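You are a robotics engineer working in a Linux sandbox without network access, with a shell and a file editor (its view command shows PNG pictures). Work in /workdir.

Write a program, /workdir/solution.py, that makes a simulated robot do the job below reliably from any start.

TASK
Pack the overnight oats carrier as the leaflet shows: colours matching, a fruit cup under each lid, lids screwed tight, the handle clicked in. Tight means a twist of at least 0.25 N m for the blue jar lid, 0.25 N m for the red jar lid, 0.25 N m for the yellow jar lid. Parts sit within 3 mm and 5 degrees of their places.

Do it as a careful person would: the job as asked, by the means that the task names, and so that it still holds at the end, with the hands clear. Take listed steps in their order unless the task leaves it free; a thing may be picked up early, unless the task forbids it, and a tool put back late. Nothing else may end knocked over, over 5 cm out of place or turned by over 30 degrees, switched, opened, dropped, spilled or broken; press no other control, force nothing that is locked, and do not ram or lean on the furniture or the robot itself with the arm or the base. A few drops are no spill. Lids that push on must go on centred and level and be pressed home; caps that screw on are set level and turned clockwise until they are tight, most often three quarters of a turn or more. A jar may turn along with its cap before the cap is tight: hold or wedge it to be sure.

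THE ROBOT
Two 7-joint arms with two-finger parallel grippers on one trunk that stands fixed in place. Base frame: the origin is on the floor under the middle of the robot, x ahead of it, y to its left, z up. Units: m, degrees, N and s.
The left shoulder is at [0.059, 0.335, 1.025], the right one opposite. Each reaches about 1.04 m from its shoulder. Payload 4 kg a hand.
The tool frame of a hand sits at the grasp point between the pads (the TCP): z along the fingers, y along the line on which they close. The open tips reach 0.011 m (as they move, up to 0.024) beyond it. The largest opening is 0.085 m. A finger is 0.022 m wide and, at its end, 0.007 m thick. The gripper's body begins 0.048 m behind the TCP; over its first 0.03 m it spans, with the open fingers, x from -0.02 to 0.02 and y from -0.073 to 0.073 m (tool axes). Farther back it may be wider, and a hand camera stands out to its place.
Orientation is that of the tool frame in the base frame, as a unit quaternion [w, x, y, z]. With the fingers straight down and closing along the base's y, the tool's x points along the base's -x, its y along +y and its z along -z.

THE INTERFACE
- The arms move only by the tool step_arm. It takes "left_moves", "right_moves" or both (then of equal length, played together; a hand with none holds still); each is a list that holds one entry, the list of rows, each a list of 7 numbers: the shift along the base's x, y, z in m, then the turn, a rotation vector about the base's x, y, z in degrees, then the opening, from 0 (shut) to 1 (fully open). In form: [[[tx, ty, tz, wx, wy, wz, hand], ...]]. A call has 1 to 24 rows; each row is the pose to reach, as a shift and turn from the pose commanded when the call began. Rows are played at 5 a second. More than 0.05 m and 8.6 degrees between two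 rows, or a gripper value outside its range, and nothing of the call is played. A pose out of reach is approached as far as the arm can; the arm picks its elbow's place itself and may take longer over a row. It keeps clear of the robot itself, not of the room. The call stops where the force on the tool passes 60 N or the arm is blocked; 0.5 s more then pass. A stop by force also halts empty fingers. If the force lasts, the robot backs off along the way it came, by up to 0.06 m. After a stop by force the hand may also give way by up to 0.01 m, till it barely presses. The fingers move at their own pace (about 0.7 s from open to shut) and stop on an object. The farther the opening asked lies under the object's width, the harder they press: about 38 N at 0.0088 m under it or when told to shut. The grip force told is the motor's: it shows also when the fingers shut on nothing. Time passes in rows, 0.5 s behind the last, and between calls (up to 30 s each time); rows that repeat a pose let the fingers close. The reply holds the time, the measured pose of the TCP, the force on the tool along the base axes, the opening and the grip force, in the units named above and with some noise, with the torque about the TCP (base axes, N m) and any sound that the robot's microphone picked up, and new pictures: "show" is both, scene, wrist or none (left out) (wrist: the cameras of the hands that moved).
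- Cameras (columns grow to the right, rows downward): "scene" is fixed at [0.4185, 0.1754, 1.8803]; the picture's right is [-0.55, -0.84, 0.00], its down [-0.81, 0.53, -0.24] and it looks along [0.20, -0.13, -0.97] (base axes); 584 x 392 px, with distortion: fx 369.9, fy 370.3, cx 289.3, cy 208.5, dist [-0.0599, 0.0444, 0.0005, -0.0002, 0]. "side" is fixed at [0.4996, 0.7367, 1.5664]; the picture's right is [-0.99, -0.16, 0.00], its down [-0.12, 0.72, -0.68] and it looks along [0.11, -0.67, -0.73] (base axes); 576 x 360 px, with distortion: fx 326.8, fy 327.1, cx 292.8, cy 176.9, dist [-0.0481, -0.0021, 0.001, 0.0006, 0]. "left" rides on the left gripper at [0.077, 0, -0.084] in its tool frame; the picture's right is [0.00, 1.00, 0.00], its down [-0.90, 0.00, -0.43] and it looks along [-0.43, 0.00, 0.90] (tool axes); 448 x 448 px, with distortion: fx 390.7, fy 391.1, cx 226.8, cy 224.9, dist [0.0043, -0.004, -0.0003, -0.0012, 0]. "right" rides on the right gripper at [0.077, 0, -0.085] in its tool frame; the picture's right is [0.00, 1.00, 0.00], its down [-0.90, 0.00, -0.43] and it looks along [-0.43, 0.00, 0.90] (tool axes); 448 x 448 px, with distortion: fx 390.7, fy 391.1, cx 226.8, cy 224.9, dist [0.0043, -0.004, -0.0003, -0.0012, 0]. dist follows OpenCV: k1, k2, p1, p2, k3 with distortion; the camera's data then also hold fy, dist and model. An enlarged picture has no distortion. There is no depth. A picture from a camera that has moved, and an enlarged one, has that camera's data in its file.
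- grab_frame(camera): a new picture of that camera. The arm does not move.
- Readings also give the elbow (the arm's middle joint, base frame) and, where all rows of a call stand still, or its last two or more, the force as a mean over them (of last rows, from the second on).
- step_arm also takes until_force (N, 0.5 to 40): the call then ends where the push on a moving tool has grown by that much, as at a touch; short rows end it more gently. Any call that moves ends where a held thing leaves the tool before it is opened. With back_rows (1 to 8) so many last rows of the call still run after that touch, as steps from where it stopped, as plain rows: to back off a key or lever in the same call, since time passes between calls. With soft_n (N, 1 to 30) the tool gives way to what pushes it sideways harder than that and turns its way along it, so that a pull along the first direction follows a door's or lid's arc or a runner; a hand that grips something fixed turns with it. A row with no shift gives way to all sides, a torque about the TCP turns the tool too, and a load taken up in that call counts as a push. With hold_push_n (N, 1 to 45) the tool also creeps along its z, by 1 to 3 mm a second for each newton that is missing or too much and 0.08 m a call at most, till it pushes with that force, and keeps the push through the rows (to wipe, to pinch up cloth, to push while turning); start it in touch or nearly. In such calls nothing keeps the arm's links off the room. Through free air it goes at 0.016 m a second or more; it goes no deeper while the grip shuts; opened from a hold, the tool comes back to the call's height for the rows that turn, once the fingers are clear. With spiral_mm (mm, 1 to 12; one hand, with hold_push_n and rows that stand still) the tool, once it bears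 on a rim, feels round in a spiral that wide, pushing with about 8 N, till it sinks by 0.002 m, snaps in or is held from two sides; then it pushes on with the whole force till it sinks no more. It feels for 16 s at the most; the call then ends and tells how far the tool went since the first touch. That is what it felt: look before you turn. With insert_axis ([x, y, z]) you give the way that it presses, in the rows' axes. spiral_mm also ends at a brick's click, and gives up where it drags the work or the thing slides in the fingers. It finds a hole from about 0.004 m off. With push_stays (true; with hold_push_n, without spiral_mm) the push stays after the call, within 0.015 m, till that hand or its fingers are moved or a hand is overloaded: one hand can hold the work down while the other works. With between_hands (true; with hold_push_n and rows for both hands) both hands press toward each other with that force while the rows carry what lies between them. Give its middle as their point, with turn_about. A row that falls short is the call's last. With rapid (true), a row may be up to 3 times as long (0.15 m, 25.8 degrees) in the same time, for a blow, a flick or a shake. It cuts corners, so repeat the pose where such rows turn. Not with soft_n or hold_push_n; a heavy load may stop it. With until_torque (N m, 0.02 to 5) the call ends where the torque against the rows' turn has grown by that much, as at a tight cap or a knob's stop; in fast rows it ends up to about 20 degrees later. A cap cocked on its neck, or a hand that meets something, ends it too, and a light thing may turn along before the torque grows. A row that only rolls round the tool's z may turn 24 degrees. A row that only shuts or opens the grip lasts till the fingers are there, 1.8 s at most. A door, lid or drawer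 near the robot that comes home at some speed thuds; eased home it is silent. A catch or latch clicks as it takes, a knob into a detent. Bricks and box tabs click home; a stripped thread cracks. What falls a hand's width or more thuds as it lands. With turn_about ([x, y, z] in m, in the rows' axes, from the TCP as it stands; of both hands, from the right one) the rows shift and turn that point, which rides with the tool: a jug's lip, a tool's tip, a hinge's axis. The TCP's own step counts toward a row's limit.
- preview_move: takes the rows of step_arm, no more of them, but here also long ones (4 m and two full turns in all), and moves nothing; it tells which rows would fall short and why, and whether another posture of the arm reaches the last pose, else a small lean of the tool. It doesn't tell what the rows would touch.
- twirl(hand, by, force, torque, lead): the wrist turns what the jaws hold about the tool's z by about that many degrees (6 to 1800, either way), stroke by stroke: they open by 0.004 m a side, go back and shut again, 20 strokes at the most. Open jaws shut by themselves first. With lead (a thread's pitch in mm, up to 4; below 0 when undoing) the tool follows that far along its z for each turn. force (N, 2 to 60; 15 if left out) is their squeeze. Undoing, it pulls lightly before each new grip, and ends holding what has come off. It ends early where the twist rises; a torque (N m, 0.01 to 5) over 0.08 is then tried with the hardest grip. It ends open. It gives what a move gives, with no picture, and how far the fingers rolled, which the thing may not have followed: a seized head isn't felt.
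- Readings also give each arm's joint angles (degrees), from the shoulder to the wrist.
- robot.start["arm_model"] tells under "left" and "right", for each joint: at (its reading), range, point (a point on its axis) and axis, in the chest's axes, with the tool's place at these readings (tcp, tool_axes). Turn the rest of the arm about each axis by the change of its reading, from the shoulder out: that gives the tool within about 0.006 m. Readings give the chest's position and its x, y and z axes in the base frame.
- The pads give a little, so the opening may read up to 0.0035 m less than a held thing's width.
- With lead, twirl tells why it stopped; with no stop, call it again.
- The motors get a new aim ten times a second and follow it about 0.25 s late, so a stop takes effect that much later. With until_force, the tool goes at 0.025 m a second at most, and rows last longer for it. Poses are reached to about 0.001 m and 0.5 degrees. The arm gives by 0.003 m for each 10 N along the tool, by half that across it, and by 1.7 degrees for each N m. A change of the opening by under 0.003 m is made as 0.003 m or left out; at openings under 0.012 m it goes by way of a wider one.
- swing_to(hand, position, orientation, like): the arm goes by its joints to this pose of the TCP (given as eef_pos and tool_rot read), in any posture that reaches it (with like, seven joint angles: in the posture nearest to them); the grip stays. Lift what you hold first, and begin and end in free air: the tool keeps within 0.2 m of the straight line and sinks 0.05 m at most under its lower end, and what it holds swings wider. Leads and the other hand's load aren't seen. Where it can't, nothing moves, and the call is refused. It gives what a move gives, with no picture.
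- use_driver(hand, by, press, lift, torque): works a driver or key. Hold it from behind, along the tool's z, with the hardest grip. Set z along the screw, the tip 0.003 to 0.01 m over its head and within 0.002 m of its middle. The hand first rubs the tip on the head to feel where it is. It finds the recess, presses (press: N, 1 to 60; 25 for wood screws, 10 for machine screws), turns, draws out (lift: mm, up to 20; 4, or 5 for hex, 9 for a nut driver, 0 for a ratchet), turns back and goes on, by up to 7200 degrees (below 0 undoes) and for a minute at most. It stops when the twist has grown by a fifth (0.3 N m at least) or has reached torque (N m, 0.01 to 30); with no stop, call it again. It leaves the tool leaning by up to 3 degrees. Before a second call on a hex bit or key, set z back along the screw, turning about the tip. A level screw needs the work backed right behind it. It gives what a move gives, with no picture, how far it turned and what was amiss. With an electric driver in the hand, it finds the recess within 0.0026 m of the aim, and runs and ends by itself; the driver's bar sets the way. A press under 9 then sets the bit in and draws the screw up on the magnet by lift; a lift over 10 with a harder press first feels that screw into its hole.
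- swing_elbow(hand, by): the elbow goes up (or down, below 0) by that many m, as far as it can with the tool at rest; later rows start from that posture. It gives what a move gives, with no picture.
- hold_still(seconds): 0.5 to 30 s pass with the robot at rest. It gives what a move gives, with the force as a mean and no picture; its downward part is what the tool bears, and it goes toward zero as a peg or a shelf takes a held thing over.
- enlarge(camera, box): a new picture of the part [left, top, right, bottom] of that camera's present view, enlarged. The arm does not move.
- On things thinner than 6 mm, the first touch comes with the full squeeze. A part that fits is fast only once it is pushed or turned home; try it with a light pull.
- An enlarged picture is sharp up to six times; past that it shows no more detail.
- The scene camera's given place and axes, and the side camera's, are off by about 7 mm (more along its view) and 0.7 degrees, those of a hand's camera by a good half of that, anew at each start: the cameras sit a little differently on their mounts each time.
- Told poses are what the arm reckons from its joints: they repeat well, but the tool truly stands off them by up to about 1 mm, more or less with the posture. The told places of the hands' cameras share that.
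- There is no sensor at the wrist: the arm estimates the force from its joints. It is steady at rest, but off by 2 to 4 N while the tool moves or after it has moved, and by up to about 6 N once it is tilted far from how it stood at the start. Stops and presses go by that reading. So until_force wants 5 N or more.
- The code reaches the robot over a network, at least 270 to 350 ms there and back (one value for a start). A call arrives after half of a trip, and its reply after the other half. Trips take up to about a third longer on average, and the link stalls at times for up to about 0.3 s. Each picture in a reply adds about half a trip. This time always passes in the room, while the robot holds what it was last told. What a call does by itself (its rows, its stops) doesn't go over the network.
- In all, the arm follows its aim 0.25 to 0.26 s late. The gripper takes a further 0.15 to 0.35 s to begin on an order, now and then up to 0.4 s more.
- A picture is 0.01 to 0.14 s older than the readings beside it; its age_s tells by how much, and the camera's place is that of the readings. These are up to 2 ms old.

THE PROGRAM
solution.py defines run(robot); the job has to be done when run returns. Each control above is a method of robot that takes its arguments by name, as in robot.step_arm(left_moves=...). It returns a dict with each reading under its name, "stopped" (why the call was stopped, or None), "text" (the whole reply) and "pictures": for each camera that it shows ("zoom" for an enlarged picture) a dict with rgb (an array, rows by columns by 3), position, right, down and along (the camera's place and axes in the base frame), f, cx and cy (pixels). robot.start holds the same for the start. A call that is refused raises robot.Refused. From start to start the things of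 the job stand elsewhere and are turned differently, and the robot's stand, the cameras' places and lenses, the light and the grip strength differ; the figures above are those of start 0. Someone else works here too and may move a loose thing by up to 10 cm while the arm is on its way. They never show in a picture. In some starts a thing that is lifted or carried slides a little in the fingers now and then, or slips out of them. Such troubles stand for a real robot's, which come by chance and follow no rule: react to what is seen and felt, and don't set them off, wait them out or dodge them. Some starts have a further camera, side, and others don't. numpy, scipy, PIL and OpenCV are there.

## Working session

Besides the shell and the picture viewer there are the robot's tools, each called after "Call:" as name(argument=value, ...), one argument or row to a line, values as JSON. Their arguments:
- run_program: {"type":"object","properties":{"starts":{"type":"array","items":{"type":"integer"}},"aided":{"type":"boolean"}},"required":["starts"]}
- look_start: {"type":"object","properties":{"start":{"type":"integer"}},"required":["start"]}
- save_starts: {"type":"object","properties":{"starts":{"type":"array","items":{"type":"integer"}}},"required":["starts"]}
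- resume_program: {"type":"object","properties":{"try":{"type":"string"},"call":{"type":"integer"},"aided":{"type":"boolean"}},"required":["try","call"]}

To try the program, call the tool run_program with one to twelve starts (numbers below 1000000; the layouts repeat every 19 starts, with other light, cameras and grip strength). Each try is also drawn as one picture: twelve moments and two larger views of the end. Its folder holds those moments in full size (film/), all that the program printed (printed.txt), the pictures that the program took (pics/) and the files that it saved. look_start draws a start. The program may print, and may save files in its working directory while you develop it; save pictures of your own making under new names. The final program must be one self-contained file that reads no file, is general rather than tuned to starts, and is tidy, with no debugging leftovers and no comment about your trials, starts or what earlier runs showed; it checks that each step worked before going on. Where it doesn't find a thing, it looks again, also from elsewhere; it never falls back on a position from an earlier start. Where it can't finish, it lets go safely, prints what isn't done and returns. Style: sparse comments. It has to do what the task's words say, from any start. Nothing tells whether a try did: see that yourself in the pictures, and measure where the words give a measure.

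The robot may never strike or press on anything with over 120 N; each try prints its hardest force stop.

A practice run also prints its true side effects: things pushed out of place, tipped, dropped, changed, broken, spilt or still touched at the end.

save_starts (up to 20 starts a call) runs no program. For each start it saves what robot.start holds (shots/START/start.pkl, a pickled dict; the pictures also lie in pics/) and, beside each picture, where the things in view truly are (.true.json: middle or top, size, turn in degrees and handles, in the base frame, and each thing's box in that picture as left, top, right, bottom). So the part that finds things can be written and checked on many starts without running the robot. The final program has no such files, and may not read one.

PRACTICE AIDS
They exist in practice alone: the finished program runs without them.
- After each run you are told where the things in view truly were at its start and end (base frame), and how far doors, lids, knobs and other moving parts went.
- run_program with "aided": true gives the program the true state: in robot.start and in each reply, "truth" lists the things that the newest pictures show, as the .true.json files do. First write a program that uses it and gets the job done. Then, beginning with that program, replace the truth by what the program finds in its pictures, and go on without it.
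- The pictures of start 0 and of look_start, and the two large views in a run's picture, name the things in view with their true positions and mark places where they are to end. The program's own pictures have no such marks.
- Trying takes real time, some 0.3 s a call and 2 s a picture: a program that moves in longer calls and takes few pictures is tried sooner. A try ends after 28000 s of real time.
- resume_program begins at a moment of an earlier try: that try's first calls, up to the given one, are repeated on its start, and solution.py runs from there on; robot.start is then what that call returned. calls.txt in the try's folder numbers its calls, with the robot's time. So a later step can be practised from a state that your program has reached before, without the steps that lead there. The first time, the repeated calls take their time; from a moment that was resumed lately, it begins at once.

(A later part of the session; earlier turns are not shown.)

```bash
cd /workdir && ls && wc -l src/*.py && cat src/y_debug.py && cat src/z_run.py
```

```text
build.py
dev.py
e1.py
e2.py
e3.py
e4.py
e5.py
ed.py
fake.py
fallen.pkl
jars.pkl
lg.sh
lr.sh
mont.py
mounts.pkl
mounts2.pkl
off.py
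old_base.py
out.txt
pics
plan_test.py
runs
shapefit.py
shots
sim0.py
slips.py
solution.py
src
src_017
src_018
src_019
src_020
src_old
start0
t1.py
t10.py
t11.py
t12.py
t13.py
t14.py
t15.py
t16.py
t17.py
t2.py
t20.py
t21.py
t22.py
t23.py
t24.py
t25.py
t26.py
t27.py
t28.py
t29.py
t3.py
t30.py
t31.py
t32.py
t33.py
t34.py
t35.py
t36.py
t37.py
t38.py
t39.py
t4.py
t40.py
t41.py
t42.py
t5.py
t6.py
t7.py
t8.py
t9.py
v
vc.py
vf.py
vw.py
vz.py
   188 src/a_base.py
   251 src/b_vision.py
   220 src/c_arm.py
   201 src/d_parts.py
   243 src/e_find.py
   314 src/f_cell.py
   158 src/g_plan.py
   395 src/h_pack.py
    73 src/y_debug.py
    17 src/z_run.py
  2060 total
import sys, time, pickle
RESUME = None
DROP = lambda part: part.name == 'handle' or DBG['rng'].uniform() < 0.33
SKIP = lambda part: False
np.set_printoptions(suppress=True, linewidth=220, precision=2)
DBG = dict(n=0, views=[], truth={}, t0=time.time(), sim=0, last=None)
OUT_FILE = open('out.txt', 'w', buffering=1)
def log(*a):
    print(f"[{DBG['n']} {DBG['sim']:.0f}s {time.time() - DBG['t0']:.0f}]", *[np.round(x, 2) if isinstance(x, (np.ndarray, float)) else x for x in a], file=OUT_FILE)
def trace(arm, control, options, reply):
    if DBG['n'] > DBG.get('limit', 1e9): raise Enough()
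    if arm: DBG.setdefault('j', []).append([arm.side, *arm.read('joint angles')])
    DBG['n'] += 1; DBG['sim'] = reply.get('time', DBG['sim']); DBG['last'] = reply
    for t in reply.get('truth') or []:
        k = t['name'] + (('L' if t['centre'][1] > DBG['truth'].get('carry handle', t)['centre'][1] else 'R') if 'ice' in t['name'] else '')
        DBG['truth'][k] = t
    if control == 'enlarge': DBG['pic'] = reply['pictures']['zoom']
    extra = [l for l in reply.get('text', '').split('\n') if not l.startswith(('left_', 'right_', 'time', 'chest', 'left joints', 'right joints', 'truth'))]
    if control not in ('enlarge', 'swing_to', 'hold_still') and (reply.get('stopped') or extra or set(options) - {'left_moves', 'right_moves'}):
        log('   ', control, arm.name, {k: v for k, v in options.items() if 'moves' not in k}, 'F', arm.read('ft_force'), 'T', arm.read('ft_torque'), 'gap', arm.gap / MM, ' | '.join(extra).replace('; the commanded pose is now the measured one', '').replace('; the commanded pose now lies on the row\'s line, as far along as the tool got', '').replace('the force on the tool changed by as much as was asked', 'touch')[:300])
def keep(view, arm):
    view.index = len(DBG['views'])
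    DBG['views'].append(dict(tag='', hand=arm.name, pic={**DBG['pic'], 'rgb': cv2.imencode('.png', DBG['pic']['rgb'])[1].tobytes()}, tool=view.tool, gap=view.gap, mount=arm.mount, call=DBG['n'], fits=[], truth=DBG['last'].get('truth')))
def report(what, part, fit, view=None):
    if not fit: return log(what, part.name, 'NOT FOUND')
    if view is not None: DBG['views'][view.index]['fits'].append((what, part.name, fit.pose))
    h = part.kind.hull; c = place(fit.pose, ((h.min(0) + h.max(0)) / 2)[None])[0]
    w = part.name.split(); key = {'jar': 'oats', 'pack': 'ice'}.get(w[-1], w[-1]); pre = {'blue': 'blue', 'red': 'rasp', 'yellow': 'banana'}[w[0]] if key == 'cup' else '' if key in ('ice', 'handle', 'carrier') else w[0]
    L = [t for t in DBG['truth'].values() if key in t['name'] and t['name'].startswith(pre)]
    t = min(L, key=lambda t: norm(t['centre'] - c)) if L else None
    log(what, part.name, f'v{view.index}' if view is not None else '', f'share {fit.share:.2f} n {fit.found:.0f} w {fit.witnesses}', (c / MM).round(1), 'tilt', angle(fit.pose[:3, 2], Z).round(1), 'yaw', heading(fit.pose[:3, 0]).round(1), *(('err', ((c - t['centre']) / MM).round(1), t['tilt']) if t else ()))
def snapshot(c, tag):
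    import copy
    log('SNAP', tag)
    DBG.setdefault('snaps', {})[DBG['n']] = copy.deepcopy(dict(
        arms=[{k: getattr(a, k) for k in ('opening', 'mount', 'cast', 'width', 'bias', 'aim', 'trust', 'reading') if k != 'reading'} for a in c.arms],
        parts=[{k: getattr(p, k) for k in ('pose', 'packed', 'tight', 'holder', 'proud', 'turned')} for p in [c.carrier] + c.parts],
        bench=c.bench.pose, n=DBG['n']))
def resumed(c):
    if not RESUME: return False
    for o, d in zip(c.arms + [c.carrier] + c.parts, RESUME['arms'] + RESUME['parts']): o.__dict__.update(d)
    c.bench = Bench(RESUME['bench'] @ pose(p=-39 * MM * X)); c.bench.unseen = Solids([]); DBG['n'] = RESUME['n']
    for p in c.parts:
        if p.holder is not None: c.bench.furniture += p.kind.holders.at(p.holder)
    return True
def dump(robot):
    s = {k: v for k, v in robot.start.items() if k != 'pictures'}
    s['pictures'] = {h: {**robot.start['pictures'][h], 'rgb': np.zeros((448, 448, 0))} for h in HANDS}
    pickle.dump(dict(log=DBG['views'], snaps=DBG.get('snaps'), start=s, truth=robot.start.get('truth'), joints=DBG.get('j')), open('log.pkl', 'wb'))


def induce(c, arm, path):
    DBG.setdefault('rng', np.random.default_rng(int(c.carrier.pose[0, 3] * 1e8) if arm.load else 0)) if arm.load else None
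    if not (DROP and arm.load) or arm.load.name in DBG.setdefault('dropped', []): return
    DBG['dropped'].append(arm.load.name)
    if not DROP(arm.load): return
    way = np.r_[0, np.cumsum(norm(np.diff(path[:, :3, 3], axis=0)))]
    u = np.random.default_rng(int(c.carrier.pose[0, 3] * 1e8) + DBG['n']).uniform(.1, .9)
    arm.follow(path[:max(2, np.searchsorted(way, u * way[-1]))], .015)
    arm.grip(arm.gap + 7 * MM); arm.load.pose = arm.pose @ arm.hold
    log('INDUCED', arm.load.name, round(u, 2), arm.load.middle / MM)
    raise Trouble('induced: the held thing left the tool')
class Enough(Exception): pass
def stress(c, part):
    if part.base and not part.base.packed: return
    n = DBG['n']; DBG['limit'] = n + 170
    try: c.pack(part); log('OUTCOME', part.name, 'ok', DBG['n'] - n); DBG['limit'] = 1e9
    except (Trouble, Enough) as e:
        log('OUTCOME', part.name, 'FAILED', DBG['n'] - n); DBG['limit'] = 1e9
        for a in c.arms: c.withdraw(a)
        if part.pose is None: part.pose = pose(p=(0, 2, 0)); part.packed = False; DBG.setdefault('lost', []).append(part)




def run(robot):
    if RESUME: robot.start = {**RESUME['start'], **robot.start, 'pictures': RESUME['start']['pictures']}  #DBG
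    trace(None, 'swing_to', {}, robot.start); DBG['n'] = 0  #DBG
    import atexit, traceback; DBG['robot'] = robot  #DBG
    packer = Packer(robot)
    for step in (packer.work, *(functools.partial(packer.withdraw, arm) for arm in packer.arms)):
        try:
            step()
        except Trouble as trouble:
            print(f'Stopped: {trouble}')
            log('STOPPED', trouble)  #DBG
        except Exception: log(traceback.format_exc()[-900:])  #DBG
    dump(robot)  #DBG
    undone = [part.name for part in packer.parts if not part.done]
    print('Not done: ' + ', '.join(undone) if undone else 'The carrier is packed.')
```

```bash
cd /workdir && cat src/g_plan.py
```

```text
# ---------------------------------------------------------------- choosing grasps

STAND_OFF = 0.07
REGRASP = 3.0
DROPS = (0, 5 * MM, 10 * MM)
SEAT, ANYWHERE = None, 'anywhere'


def effort(arm, tools, widths, obstacles, spare=1):
    """The cost of bringing the open hand to each tool pose; infinite where that leaves too little to spare."""
    lean = angle(tools[..., :3, 2], -Z)
    strain = np.max([arm.strain(T) for T in (tools, backed(tools, STAND_OFF), shifted(tools, 0.04 * Z))], axis=0)
    room, least = np.where((lean < 78 - 8 * spare) & (strain < 1.08 - 0.08 * spare), 8 * MM, 0), (0.1 + 1.4 * spare) * MM
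    for width, back in itertools.product(np.unique(widths), (0, 0.02, 0.045)):
        left = (room > least) & (widths == width)
        if left.any():
            balls = moved_balls(backed(tools[left], back), gripper_balls(width + 2 * FINGER_ROOM))
            room[left] = np.minimum(room[left], obstacles.clearance(balls, 8 * MM))
    return np.where(room > least, strain ** 2 + (lean / 55) ** 2 + 2 * (1 - room / (8 * MM)) ** 2, np.inf)


def free_spots(part, bench, things):
    """A few clear places on the board or before it: near the part, and where both arms reach."""
    grid = [(x, y) for x in (-70, 0, 60) for y in range(-380, 381, 20)] + [(-160, y) for y in range(-300, 301, 20)]
    spots = np.array([bench.spot(x, y) for x, y in grid])
    spots = spots[things.clearance(as_balls(spots[:, None] + 0.02 * Z), 0.1) > 0.058]
    chosen = []
    for aim in (part.middle, bench.spot(-160, 0), bench.spot(-70, 200), bench.spot(-70, -200), bench.spot(0, 290)):
        chosen += [spot for spot in sorted(spots, key=lambda spot: norm(spot - aim))
                   if all(norm(spot - other) > 0.05 for other in chosen)][:1]
    return chosen


def stages(part, stances, bench, things):
    """Poses in which the part may be set down, given its stances and the turns after which they repeat."""
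    kind = part.kind
    for spot, (stance, period) in itertools.product(free_spots(part, bench, things), stances):
        for yaw in range(0, period, 45):
            T = pose(rot(Z, yaw) @ stance[:3, :3])
            T[:2, 3] = spot[:2] - place(T, kind.centre[None])[0, :2]
            T[2, 3] = bench.level(spot) - place(T, kind.hull)[:, 2].min()
            if bench.bears(place(T, kind.hull)) and things.clearance(moved_balls(T, kind.balls)) > 0.012:
                yield T


def handle_stages(part, bench, things):
    """The handle lies flat beside the carrier; with its bar over the board's edge it can be taken from behind."""
    for side, (x, y, yaw) in itertools.product((1, -1), ((-135, 295, 0), (80, 295, 180), (0, 230, 90), (0, 340, -90))):
        T = pose(bench.pose[:3, :3] @ rot(Z, side * yaw) @ rot(Y, -90), bench.spot(x, side * y, 9)) @ pose(p=-part.kind.centre)
        if things.clearance(moved_balls(T, part.kind.balls)) > 0.008:
            yield T


def random_grasps(part, rng, count=60000):
    """Grasps from above across any of a part's solids: tool poses, widths, and costs that grow away from its middle."""
    solids = part.kind.solids
    rows = rng.integers(len(solids.rows), size=count)
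    frames, half, axes = solids.frames[rows], solids.half[rows], np.eye(3)[rng.integers(3, size=count)]
    widths, radial = 2 * dot(half, axes), (solids.radius[rows] <= half[:, 0]) & (axes[:, 2] == 0)
    points = rng.uniform(-0.75, 0.75, (count, 3)) * half * np.where(radial[:, None], Z, 1 - axes)
    closing = (rot(Z, rng.uniform(0, 360, count) * radial) @ axes[..., None])[..., 0] * rng.choice((1, -1), (count, 1))
    along = unit(np.cross(closing, rng.normal(size=(count, 3))))
    grasps = frames @ pose(np.stack([np.cross(closing, along), closing, along], -1), points)
    costs = norm(grasps[:, :3, 3] - part.kind.centre) / 0.03
    keep = (widths < MAX_GAP - 3 * FINGER_ROOM) & (angle((part.pose @ grasps)[:, :3, 2], -Z) < 70)
    for width in np.unique(widths[keep]):
        some = keep & (widths == width)
        grasps[some] = backed(grasps[some], tip_reach(width) - 4 * MM)
        keep[some] = solids.clearance(moved_balls(grasps[some], gripper_balls(width + 2 * FINGER_ROOM)), 3 * MM) > 2 * MM
    return grasps[keep], widths[keep], costs[keep]


class Planner:
    """Finds the cheapest chain of grasps that takes a part to its seat."""

    def __init__(self, cell, part, failures):
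        self.cell, self.part, self.kind = cell, part, part.kind
        self.obstacles, self.clutter = cell.obstacles(part), cell.clutter(part)
        self.rng = np.random.default_rng(failures)
        self.jitter = functools.partial(self.rng.uniform, 0, 0.3 * failures)
        self.costs = self.kind.costs + self.jitter((2, len(self.kind.costs)))
        self.targets, self.values = [SEAT], np.zeros(1)
        self.onward = self.table(cell.seat(part) @ self.kind.turns).min(1)[None]

    def table(self, poses, spare=1):
        """The effort of holding the part, by arm, pose and grasp."""
        tools = poses[:, None] @ self.kind.grasps
        return np.array([effort(arm, tools, self.kind.widths, self.obstacles, spare) for arm in self.cell.arms])

    def risk(self, T):
        """The price of a stage near the table's edge."""
        return 1.5 * (self.cell.bench.level(place(T, self.kind.centre[None])[0]) < self.cell.bench.top)

    def add_stages(self):
        if self.part.holder is not None:
            self.targets += list(self.part.holder @ pose(rot(Z, np.arange(0, 360, 45 if self.kind.twin is not None else 360))))
        if self.part.tint == SLATE:
            self.targets += handle_stages(self.part, self.cell.bench, self.clutter)
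        else:
            self.targets += stages(self.part, self.kind.rests[self.kind.slender:], self.cell.bench, self.clutter)
        tables = np.array([self.onward[0]] + [self.table(T @ self.kind.turns).min(1) for T in self.targets[1:]])
        prices = REGRASP + np.array([self.risk(T) for T in self.targets[1:]])
        self.values = np.r_[0, np.full(len(prices), np.inf)]
        for _ in range(4):
            self.onward = tables + self.values[:, None, None]
            self.values[1:] = prices + (tables[1:] + self.onward.min(0) + self.costs).min((1, 2))

    def first_leg(self):
        """The arm, grasp and width to pick with, and where to put the part: a stage, its SEAT or ANYWHERE."""
        poses = self.part.pose @ (pose(rot(Z, np.arange(0, 360, 5))) if self.kind.round else self.kind.turns)
        for spare in (1, 0.5, 0.1):
            table = self.table(poses, spare)
            if (table.min(1) + self.onward + self.costs).min() > REGRASP + 2 and len(self.targets) == 1:
                self.add_stages()
            total = table.min(1) + self.onward + self.costs
            target, arm, grasp = np.unravel_index(total.argmin(), total.shape)
            log('plan', self.part.name, HANDS[arm], 'spare', spare, 'target', target, 'of', len(self.targets), 'cost', total.min(), 'pick', table[arm, :, grasp].min(), 'g', self.kind.costs[grasp], self.kind.grasps[grasp][:3, 3] / MM, angle(self.kind.grasps[grasp][:3, 2], -Z))  #DBG
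            if np.isfinite(total.min()):
                self.part.pose = poses[table[arm, :, grasp].argmin()]
                return self.cell.arms[arm], self.kind.grasps[grasp], self.kind.widths[grasp], self.targets[target]
            rescue = self.rescue(spare) if spare < 1 else None
            if rescue:
                return rescue
        raise Trouble('no grasp reaches it')

    def rescue(self, spare):
        """Any grasp at all, for a part that has fallen where the usual ones do not reach."""
        grasps, widths, costs = random_grasps(self.part, self.rng)
        table = costs + [effort(arm, self.part.pose @ grasps, widths, self.obstacles, spare) for arm in self.cell.arms]
        if np.isinf(table.min(initial=np.inf)):
            return None
        resting = shifted(np.array(self.targets[1:]).reshape(-1, 1, 1, 4, 4), DROPS[-1] * Z) @ self.kind.turns[::5 if self.kind.round else 1, None]
        for arm, row in zip(self.cell.arms, table):
            best = np.argsort(row)[:min(100, np.isfinite(row).sum())]
            onward = effort(arm, resting @ grasps[best], widths[best], self.obstacles, 0.5) + self.values[1:, None, None]
            row[best] += onward.min((0, 1), initial=20) - 20
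        arm, grasp = np.unravel_index(table.argmin(), table.shape)
        log('rescue', self.part.name, HANDS[arm], spare, np.isfinite(table).sum(), table.min(), widths[grasp] / MM, grasps[grasp][:3, 3] / MM, grasps[grasp][:3, 2])  #DBG
        return self.cell.arms[arm], grasps[grasp], widths[grasp], ANYWHERE

    def resting_place(self, arm):
        """The best stage, with a free way to it, for a part that is in the hand; at worst it is left to tip over."""
        self.add_stages()
        stances = [(pose(rot(rot(Z, 45 * k) @ X, 25 * (k > 0))) @ arm.aim @ arm.hold, 360) for k in range(9)]
        options = [(shifted(T, drop * Z), min(value, 20) + drop / (2 * MM))
                   for T, value in zip(self.targets[1:], self.values[1:]) for drop in DROPS]
        options += [(T, 20 + self.risk(T) + (place(T, self.kind.centre[None])[0, 2] - self.cell.bench.table) / 0.01)
                    for T in stages(self.part, stances, self.cell.bench, self.clutter)]
        tools = np.array([T for T, _ in options]).reshape(-1, 1, 4, 4) @ self.kind.turns @ inv(arm.hold)
        costs = effort(arm, tools, arm.width, self.obstacles, 0.5)
        totals = costs.min(1) + [value for _, value in options] + self.jitter(len(options))
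        for i in np.argsort(totals)[:min(12, np.isfinite(totals).sum())]:
            if self.cell.way(arm, shifted(tools[i, costs[i].argmin()], (self.kind.depth + 0.04) * Z)):
                log('resting place', totals[i], options[i][0][:3, 3] / MM, angle(options[i][0][:3, 2], Z))  #DBG
                return options[i][0]
        raise Trouble('there is no place to set it down')
```

```bash
cd /workdir && cat src/f_cell.py
```

```text
# ---------------------------------------------------------------- moving and looking

CARRY_ROOM = 0.012


class Cell:
    """Both arms and all that is known of the things before them."""

    def __init__(self, robot):
        self.arms = [Arm(robot, hand) for hand in HANDS]
        self.carrier, self.parts = Part('carrier', carrier_kind()), kit()
        self.bench = None

    def other(self, arm):
        return self.arms[arm is self.arms[0]]

    def nearer(self, point):
        return sorted(self.arms, key=lambda arm: norm(arm.shoulder - point))

    def known(self, *without):
        return [thing for thing in [self.carrier, *self.parts] if thing.pose is not None and thing not in without]

    def clutter(self, *without):
        """All that stands on the table."""
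        return sum((thing.solids for thing in self.known(*without)), self.bench.furniture + self.bench.unseen)

    def obstacles(self, *without):
        return self.bench.ground + self.clutter(*without) if self.bench else Solids([])

    def screens(self, *without):
        return sight_screens(self.known(*without))

    def route(self, arm, start, target, gap, margin=0.018):
        """A free path between two tool poses, or None; it leaves and arrives vertically where it can."""
        balls, obstacles = arm.balls(gap, margin / 2), self.obstacles(arm.load) + self.other(arm).solids
        ends = np.array([start, target])
        room, limit = obstacles.clearance(moved_balls(ends, balls)), max(1.1, arm.strain(ends).max() + 0.05)
        span = max(0.727, arm.posture(ends)[0].max())

        def leg(poses, end=1.0):
            poses = arm.drawn_in(poses, span)
            easy = arm.strain(poses).max() < limit
            return poses if easy and obstacles.clearance(moved_balls(poses, balls)).min() > min(end - MM, margin) else None
        heights = ends[:, 2, 3] - ends[:, 2, 3].min()
        exits = [np.outer(np.maximum(rise - heights, rise / 4), Z) for rise in (0, 0.03, 0.06, 0.1, 0.15, 0.2)]
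        exits += sorted(np.random.default_rng(0).uniform((-0.1, -0.1, 0), (0.1, 0.1, 0.15), (200, 2, 3)), key=np.linalg.norm)
        for A, B in shifted(ends, np.array(exits)):
            out, into = leg(blend(start, A, step=0.01), room[0]), leg(blend(B, target, step=0.01), room[1])
            if out is not None and into is not None:
                for pivot, turn in itertools.product((0, 0.15, WRIST_TO_TCP), (0, 360, -360)):
                    across = leg(blend(A, B, turn, pivot))
                    if across is not None:
                        return np.concatenate([out, across, into])
        return None

    def low_paths(self, arm, line, obstacles, span):
        """Bent variants of a line of tool poses, each as low as the obstacles allow, and what a fall on each risks."""
        kind, balls, steps = arm.load.kind, arm.balls(arm.gap), np.arange(len(line))
        shapes = np.vstack([np.zeros(3), np.random.default_rng(0).normal(size=(40, 3)) * (0.05, 0.03, 0.015)])
        bends = shapes @ np.sin(np.outer((1, 2, 3), steps * np.pi / steps[-1]))
        heights = place(line @ arm.hold, kind.hull)[..., 2].min(1) - self.bench.top - 0.015
        aside = unit(np.cross(Z, (line[-1] - line[0])[:3, 3]))
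        paths = arm.drawn_in(shifted(line, bends[..., None] * aside - np.outer(heights, Z)), span)
        lifts = np.full(bends.shape, 0.16)
        for less in (0.08, 0.04, 0.02, 0.01, 0.005):
            lower = moved_balls(shifted(paths, (lifts - less)[..., None] * Z), balls)
            lifts -= less * (obstacles.clearance(lower, CARRY_ROOM) >= CARRY_ROOM)
        lifts[:, [0, -1]] = np.maximum(lifts[:, [0, -1]], heights[[0, -1]])
        lifts = (lifts[:, None] - 0.015 * np.maximum(np.abs(steps - steps[:, None]) - 1, 0)).max(-1)
        paths = shifted(paths, lifts[..., None] * Z)
        below = place(paths @ arm.hold, kind.centre[None]) * [1, 1, 0] + (self.bench.top + 5 * MM) * Z
        crowding = 1 - self.clutter(arm.load).clearance(as_balls(below), 0.04) / 0.04
        risks = 1 + lifts / 0.02 + 3 * crowding + (self.bench.brink(below[..., 0, :]) / 0.012) ** 2
        return paths, ((norm(np.diff(paths[..., :3, 3], axis=1)) + 4 * MM) * risks[:, 1:]).sum(1)

    def low_route(self, arm, target):
        """A free path that keeps the load low, and over the bare board where it can; or None."""
        balls, obstacles = arm.balls(arm.gap), self.obstacles(arm.load) + self.other(arm).solids
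        ends, options = np.array([arm.aim, target]), []
        room = np.insert(obstacles.clearance(moved_balls(ends, balls), CARRY_ROOM), 1, CARRY_ROOM)
        limit, span = max(1.0, arm.strain(ends).max() + 0.02), max(0.724, arm.posture(ends)[0].max())
        leaning = angle(ends[:, :3, 2], -Z).max() > 10
        for turn, level in itertools.product((0, 360, -360), (True, False)[:1 + leaning]):
            line = blend(arm.aim, target, turn, step=0.012, level=level)
            if arm.strain(arm.drawn_in(line, span)).max() < limit + 0.3:
                paths, risks = self.low_paths(arm, line, obstacles, span)
                options += zip(risks * (1 if level else 1.4), paths)
        for _, path in sorted(options, key=lambda option: option[0]):
            legs = blend(arm.aim, path[0], step=0.01), path, blend(path[-1], target, step=0.01)
            if arm.strain(path).max() < limit and all(
                    obstacles.clearance(moved_balls(leg, balls)).min() > least - 2 * MM for leg, least in zip(legs, room)):
                return np.concatenate(legs)
        return None

    def berth(self, arm):
        """Where an arm waits: at rest, or with its load level over its own end of the board."""
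        if not arm.load:
            return arm.rest
        turns = np.arange(-180, 180, 15)
        poses = pose(rot(Z, turns) @ arm.aim[:3, :3], self.bench.spot(-70, 340 * arm.side, 260))
        return poses[np.argmin(arm.strain(poses) + np.abs(turns) / 400)]

    def way(self, arm, target):
        """A free path from where the arm is, by a detour or with less room if need be, and the speed for it."""
        path = self.low_route(arm, target) if arm.load and norm((target - arm.aim)[:2, 3]) > 0.03 else None
        if path is not None:
            return path, 0.015
        gap = arm.gap if arm.load else max(arm.gap, arm.opening * MAX_GAP)
        for margin, stops in itertools.product((0.018, 0.006), ([arm.aim, target], [arm.aim, self.berth(arm), target])):
            paths = [self.route(arm, A, B, gap, margin) for A, B in zip(stops, stops[1:])]
            if all(path is not None for path in paths):
                return np.concatenate(paths), min(0.03 if arm.load else 0.04, 2.5 * margin)
        return None

    def unwind(self, arm):
        """The arm's own choice of elbow winds up its shoulder in time; a swing from above undoes that."""
        if arm.wound and not arm.load:
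            log('   unwind', arm.name, arm.read('joint angles'))  #DBG
            way = self.way(arm, arm.rest)
            if way:
                arm.follow(*way)
            if arm.aim[2, 3] > arm.rest[2, 3] - 0.18:
                arm.swing_home()

    def travel(self, arm, target):
        self.unwind(arm)
        way = self.way(arm, target)
        if way is None:
            raise Trouble('there is no free way')
        if way[1] < 0.02 or len(way[0]) > 60: log('   tight or long way', way[1], len(way[0]))  #DBG
        induce(self, arm, way[0])  #DBG
        stopped = arm.follow(*way)
        if stopped:
            arm.engaged = True
            raise Trouble(f'the {arm.name} arm was stopped: {stopped}')

    def park(self, arm):
        berth = self.berth(arm)
        if apart(arm.aim, berth)[0] > 0.02:
            self.travel(arm, berth)

    def look(self, arm, target, tilt, azimuth, distance, unlike=(), part=None):
        """A view of target from about the given direction, with a clear sight of part; None if there is no such place."""
        grid = np.meshgrid((tilt, tilt / 2)[:2 if part else 1], np.arange(-180, 180, 20), np.arange(-180, 180, 15), indexing='ij')
        tilts, turns, rolls = (values.ravel() for values in grid)
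        directions = rot(Z, azimuth + turns) @ rot(Y, -tilts) @ -Z
        poses = aim_camera(target, directions, distance, rolls)
        strain = arm.strain(poses)
        cost = np.abs(turns) * tilt / 1500 + strain ** 2 + norm(rotvec(poses[:, :3, :3] @ arm.aim[:3, :3].T)) / 200
        if part:
            screens, marks = self.screens(part), place(part.pose, part.edges[::7, POINT])
            hidden = [screens.hide(eye, marks).mean() for eye in target - distance * directions[rolls == 0]]
            cost += 4 * np.repeat(hidden, len(rolls) // len(hidden)) + (tilt - tilts) / 15
        for view in unlike:
            cost += 5 * (angle(directions, target - view.eye) < 0.8 * tilt)
        order = [i for i in np.argsort(cost) if strain[i] < 0.95]
        obstacles, balls = self.obstacles() + self.other(arm).solids, gripper_balls(MAX_GAP)
        free = (poses[i] for i in order if obstacles.clearance(moved_balls(poses[i], balls)) > 0.022)
        for T in itertools.islice(free, 4):
            if self.route(arm, arm.aim, T, MAX_GAP) is not None:
                arm.set_gap(MAX_GAP)
                self.travel(arm, T)
                return arm.snap()
        return None

    def set_up(self):
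        """Find the carrier and calibrate both cameras on it."""
        for arm in self.arms:
            arm.swing_home()
        for arm, ahead, aside in itertools.product(self.arms, (0.6, 0.5, 0.7), (0.1, -0.1, 0.3)):
            self.park(self.other(arm))
            view = self.look(arm, np.array([ahead, aside * arm.side, arm.shoulder[2] - 0.25]), 10, 0, 0.42)
            fit = view and spot_carrier(self.carrier, view)
            if fit:
                break
        else:
            raise Trouble('the carrier was not found')
        self.carrier.pose = turned_onto(fit.pose, fit.pose[:3, 2], Z)
        self.bench = Bench(self.carrier.pose)
        views = []
        for arm in (arm, self.other(arm)):
            self.park(self.other(arm))
            mine = []
            for tilt, azimuth in ((0, 0), (25, -80), (30, 0), (25, 80), (15, 150), (35, -40), (35, 40)):
                view = self.look(arm, self.carrier.middle, tilt, azimuth, 0.33, mine)
                mine += [view] if view else []
                if len(mine) >= 4 and calibrate(arm, self.carrier, mine):
                    break
            else:
                raise Trouble(f'the {arm.name} camera could not be calibrated')
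            self.bench = Bench(self.carrier.pose)
            log('mount', arm.name, arm.mount[:3, 3] / MM, rotvec(arm.mount[:3, :3]), self.carrier.pose[:3, 3] / MM)  #DBG
            views += mine + self.sweep(arm, 0)
        return views

    def sweep(self, arm, variant):
        """Views of the arm's half of the table."""
        self.park(self.other(arm))
        views = []
        for x, y, tilt, azimuth in ((120, 40, 15, 0), (70, 250, 35, 50), (50, 420, 35, 0), (-110, 440, 35, 90),
                                    (-110, 240, 35, -90), (-20, 340, 20, -120)):
            target = self.bench.spot(x - 25 * variant, (y + 30 * variant) * arm.side, 20 + 60 * (y < 100))
            views.append(self.look(arm, target, tilt, (azimuth + 70 * variant) * arm.side, 0.38 - 0.03 * variant))
        return [view for view in views if view]

    def locate(self, parts, views):
        """Search the views for the parts, the most distinct shapes first."""
        for part in parts:
            part.pose = None
        for part in sorted(parts, key=lambda part: part.kind.rank):
            seats = [self.carrier.pose @ other.seat for other in self.parts if other.kind is part.kind and not other.packed]
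            fit = search(part, views, self.known(), self.bench, seats)
            part.pose = fit and fit.pose
            report('locate', part, fit)  #DBG

    def study(self, point, distance=0.26, azimuths=(-50, 50), tilt=35, part=None):
        """Oblique views of a point."""
        views = []
        for arm in self.nearer(point):
            if len(views) < 2 and not arm.load:
                self.park(self.other(arm))
                for azimuth in azimuths:
                    view = self.look(arm, point, tilt, heading(point - arm.shoulder) + azimuth, distance, views, part)
                    views += [view] if view else []
        return views

    def missing(self):
        return [part for part in self.parts if part.pose is None]

    def hunt(self, views=(), near=None):
        """Look for the missing parts: at promising patches, round a point, then everywhere."""
        for variant in range(4):
            self.locate(self.missing(), views)
            for part in self.missing():
                spots = []
                for _, T in ranked_guesses(part, views, self.known(), self.bench):
                    if part.pose is None and len(spots) < 3 and all(norm(T[:3, 3] - spot) > 0.08 for spot in spots):
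                        spots.append(place(T, part.kind.centre[None])[0])
                        self.locate([part], self.study(spots[-1], 0.28, (-100, 0, 100), 35 - 12 * (variant % 2)))
            if not self.missing() or variant == 3:
                return
            if near is not None and variant == 0:
                views = self.study(near, 0.36, (-100, 0, 100), 25)
                if norm(near - self.carrier.middle) < 0.15:
                    self.track(views)
            else:
                views = [view for arm in self.arms for view in self.sweep(arm, variant)]

    def inspect(self, part):
        """Measure a loose part from close by, and find again whatever has been moved round it."""
        for attempt in range(3):
            if part.pose is None:
                self.hunt()
            if part.pose is None:
                break
            near = part.middle
            views = self.study(near, azimuths=np.add((-50, 50), 40 * attempt), part=part)
            if norm(near - self.carrier.middle) < 0.15:
                self.track(views)
            moved = []
            for thing in self.known(self.carrier):
                if not thing.packed and norm(thing.middle - near) < 0.2:
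                    others = self.screens(thing)
                    fit = fit_outline(thing.standing, thing.pose, views, others, NEAR, (6, 6, 6, 10, 10, 10))
                    if thing is part and fit.share > 0.3:
                        fit = polish(part, fit, views, others)
                        report('inspect', part, fit, views[-1])  #DBG
                    if thing is part and fit.share > 0.66:
                        part.pose = fit.pose
                    elif thing is part or (fit.due > 40 and fit.share < 0.3):
                        log('moved?', thing.name, fit.share, fit.due)  #DBG
                        moved.append(thing)
            self.locate(moved, views)
            if not self.missing():
                return
            self.hunt(near=near)
        if part.pose is None:
            raise Trouble('it was not found')

    def track(self, views):
        """Follow the carrier, which slides easily, and what is packed in it; tells whether it was seen."""
        others, fits = self.screens(self.carrier), []
        for reaches, play, turn in ((FINE, 1.5, 0), (NEAR, 5, 0), (COARSE, 15, 0), (COARSE, 15, -12), (COARSE, 15, 12)):
            if all(fit.share < 0.55 for fit in fits):
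                start = pose(rot(Z, turn) @ self.carrier.pose[:3, :3], [*self.carrier.pose[:2, 3], self.bench.top])
                fits.append(fit_outline(self.carrier, start, views, others, reaches, (play, play, 0.5, 0.05, 0.05, play / 2)))
                if views: report('track', self.carrier, fits[-1], views[-1])  #DBG
        fit = max(fits, key=lambda fit: fit.share)
        seen = fit.share > 0.46 and fit.found > 25
        if seen:
            self.move_carrier(fit.pose)
        return seen

    def move_carrier(self, T):
        self.carrier.pose = turned_onto(T, T[:3, 2], Z)
        for part in self.parts:
            if part.packed:
                part.pose = shifted(self.carrier.pose @ part.seat, part.proud * Z)

    def find_carrier(self):
        """Measure the carrier with an empty hand, wherever it has gone."""
        for distance in (0.3, 0.4, 0.45):
            views = self.study(self.carrier.middle, distance)
            if self.track(views):
                return
            for view in views:
                fit = spot_carrier(self.carrier, view, self.parts)
                if fit:
                    self.move_carrier(fit.pose)
                    if self.track(views):
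                        return
        raise Trouble('the carrier was not found')
```

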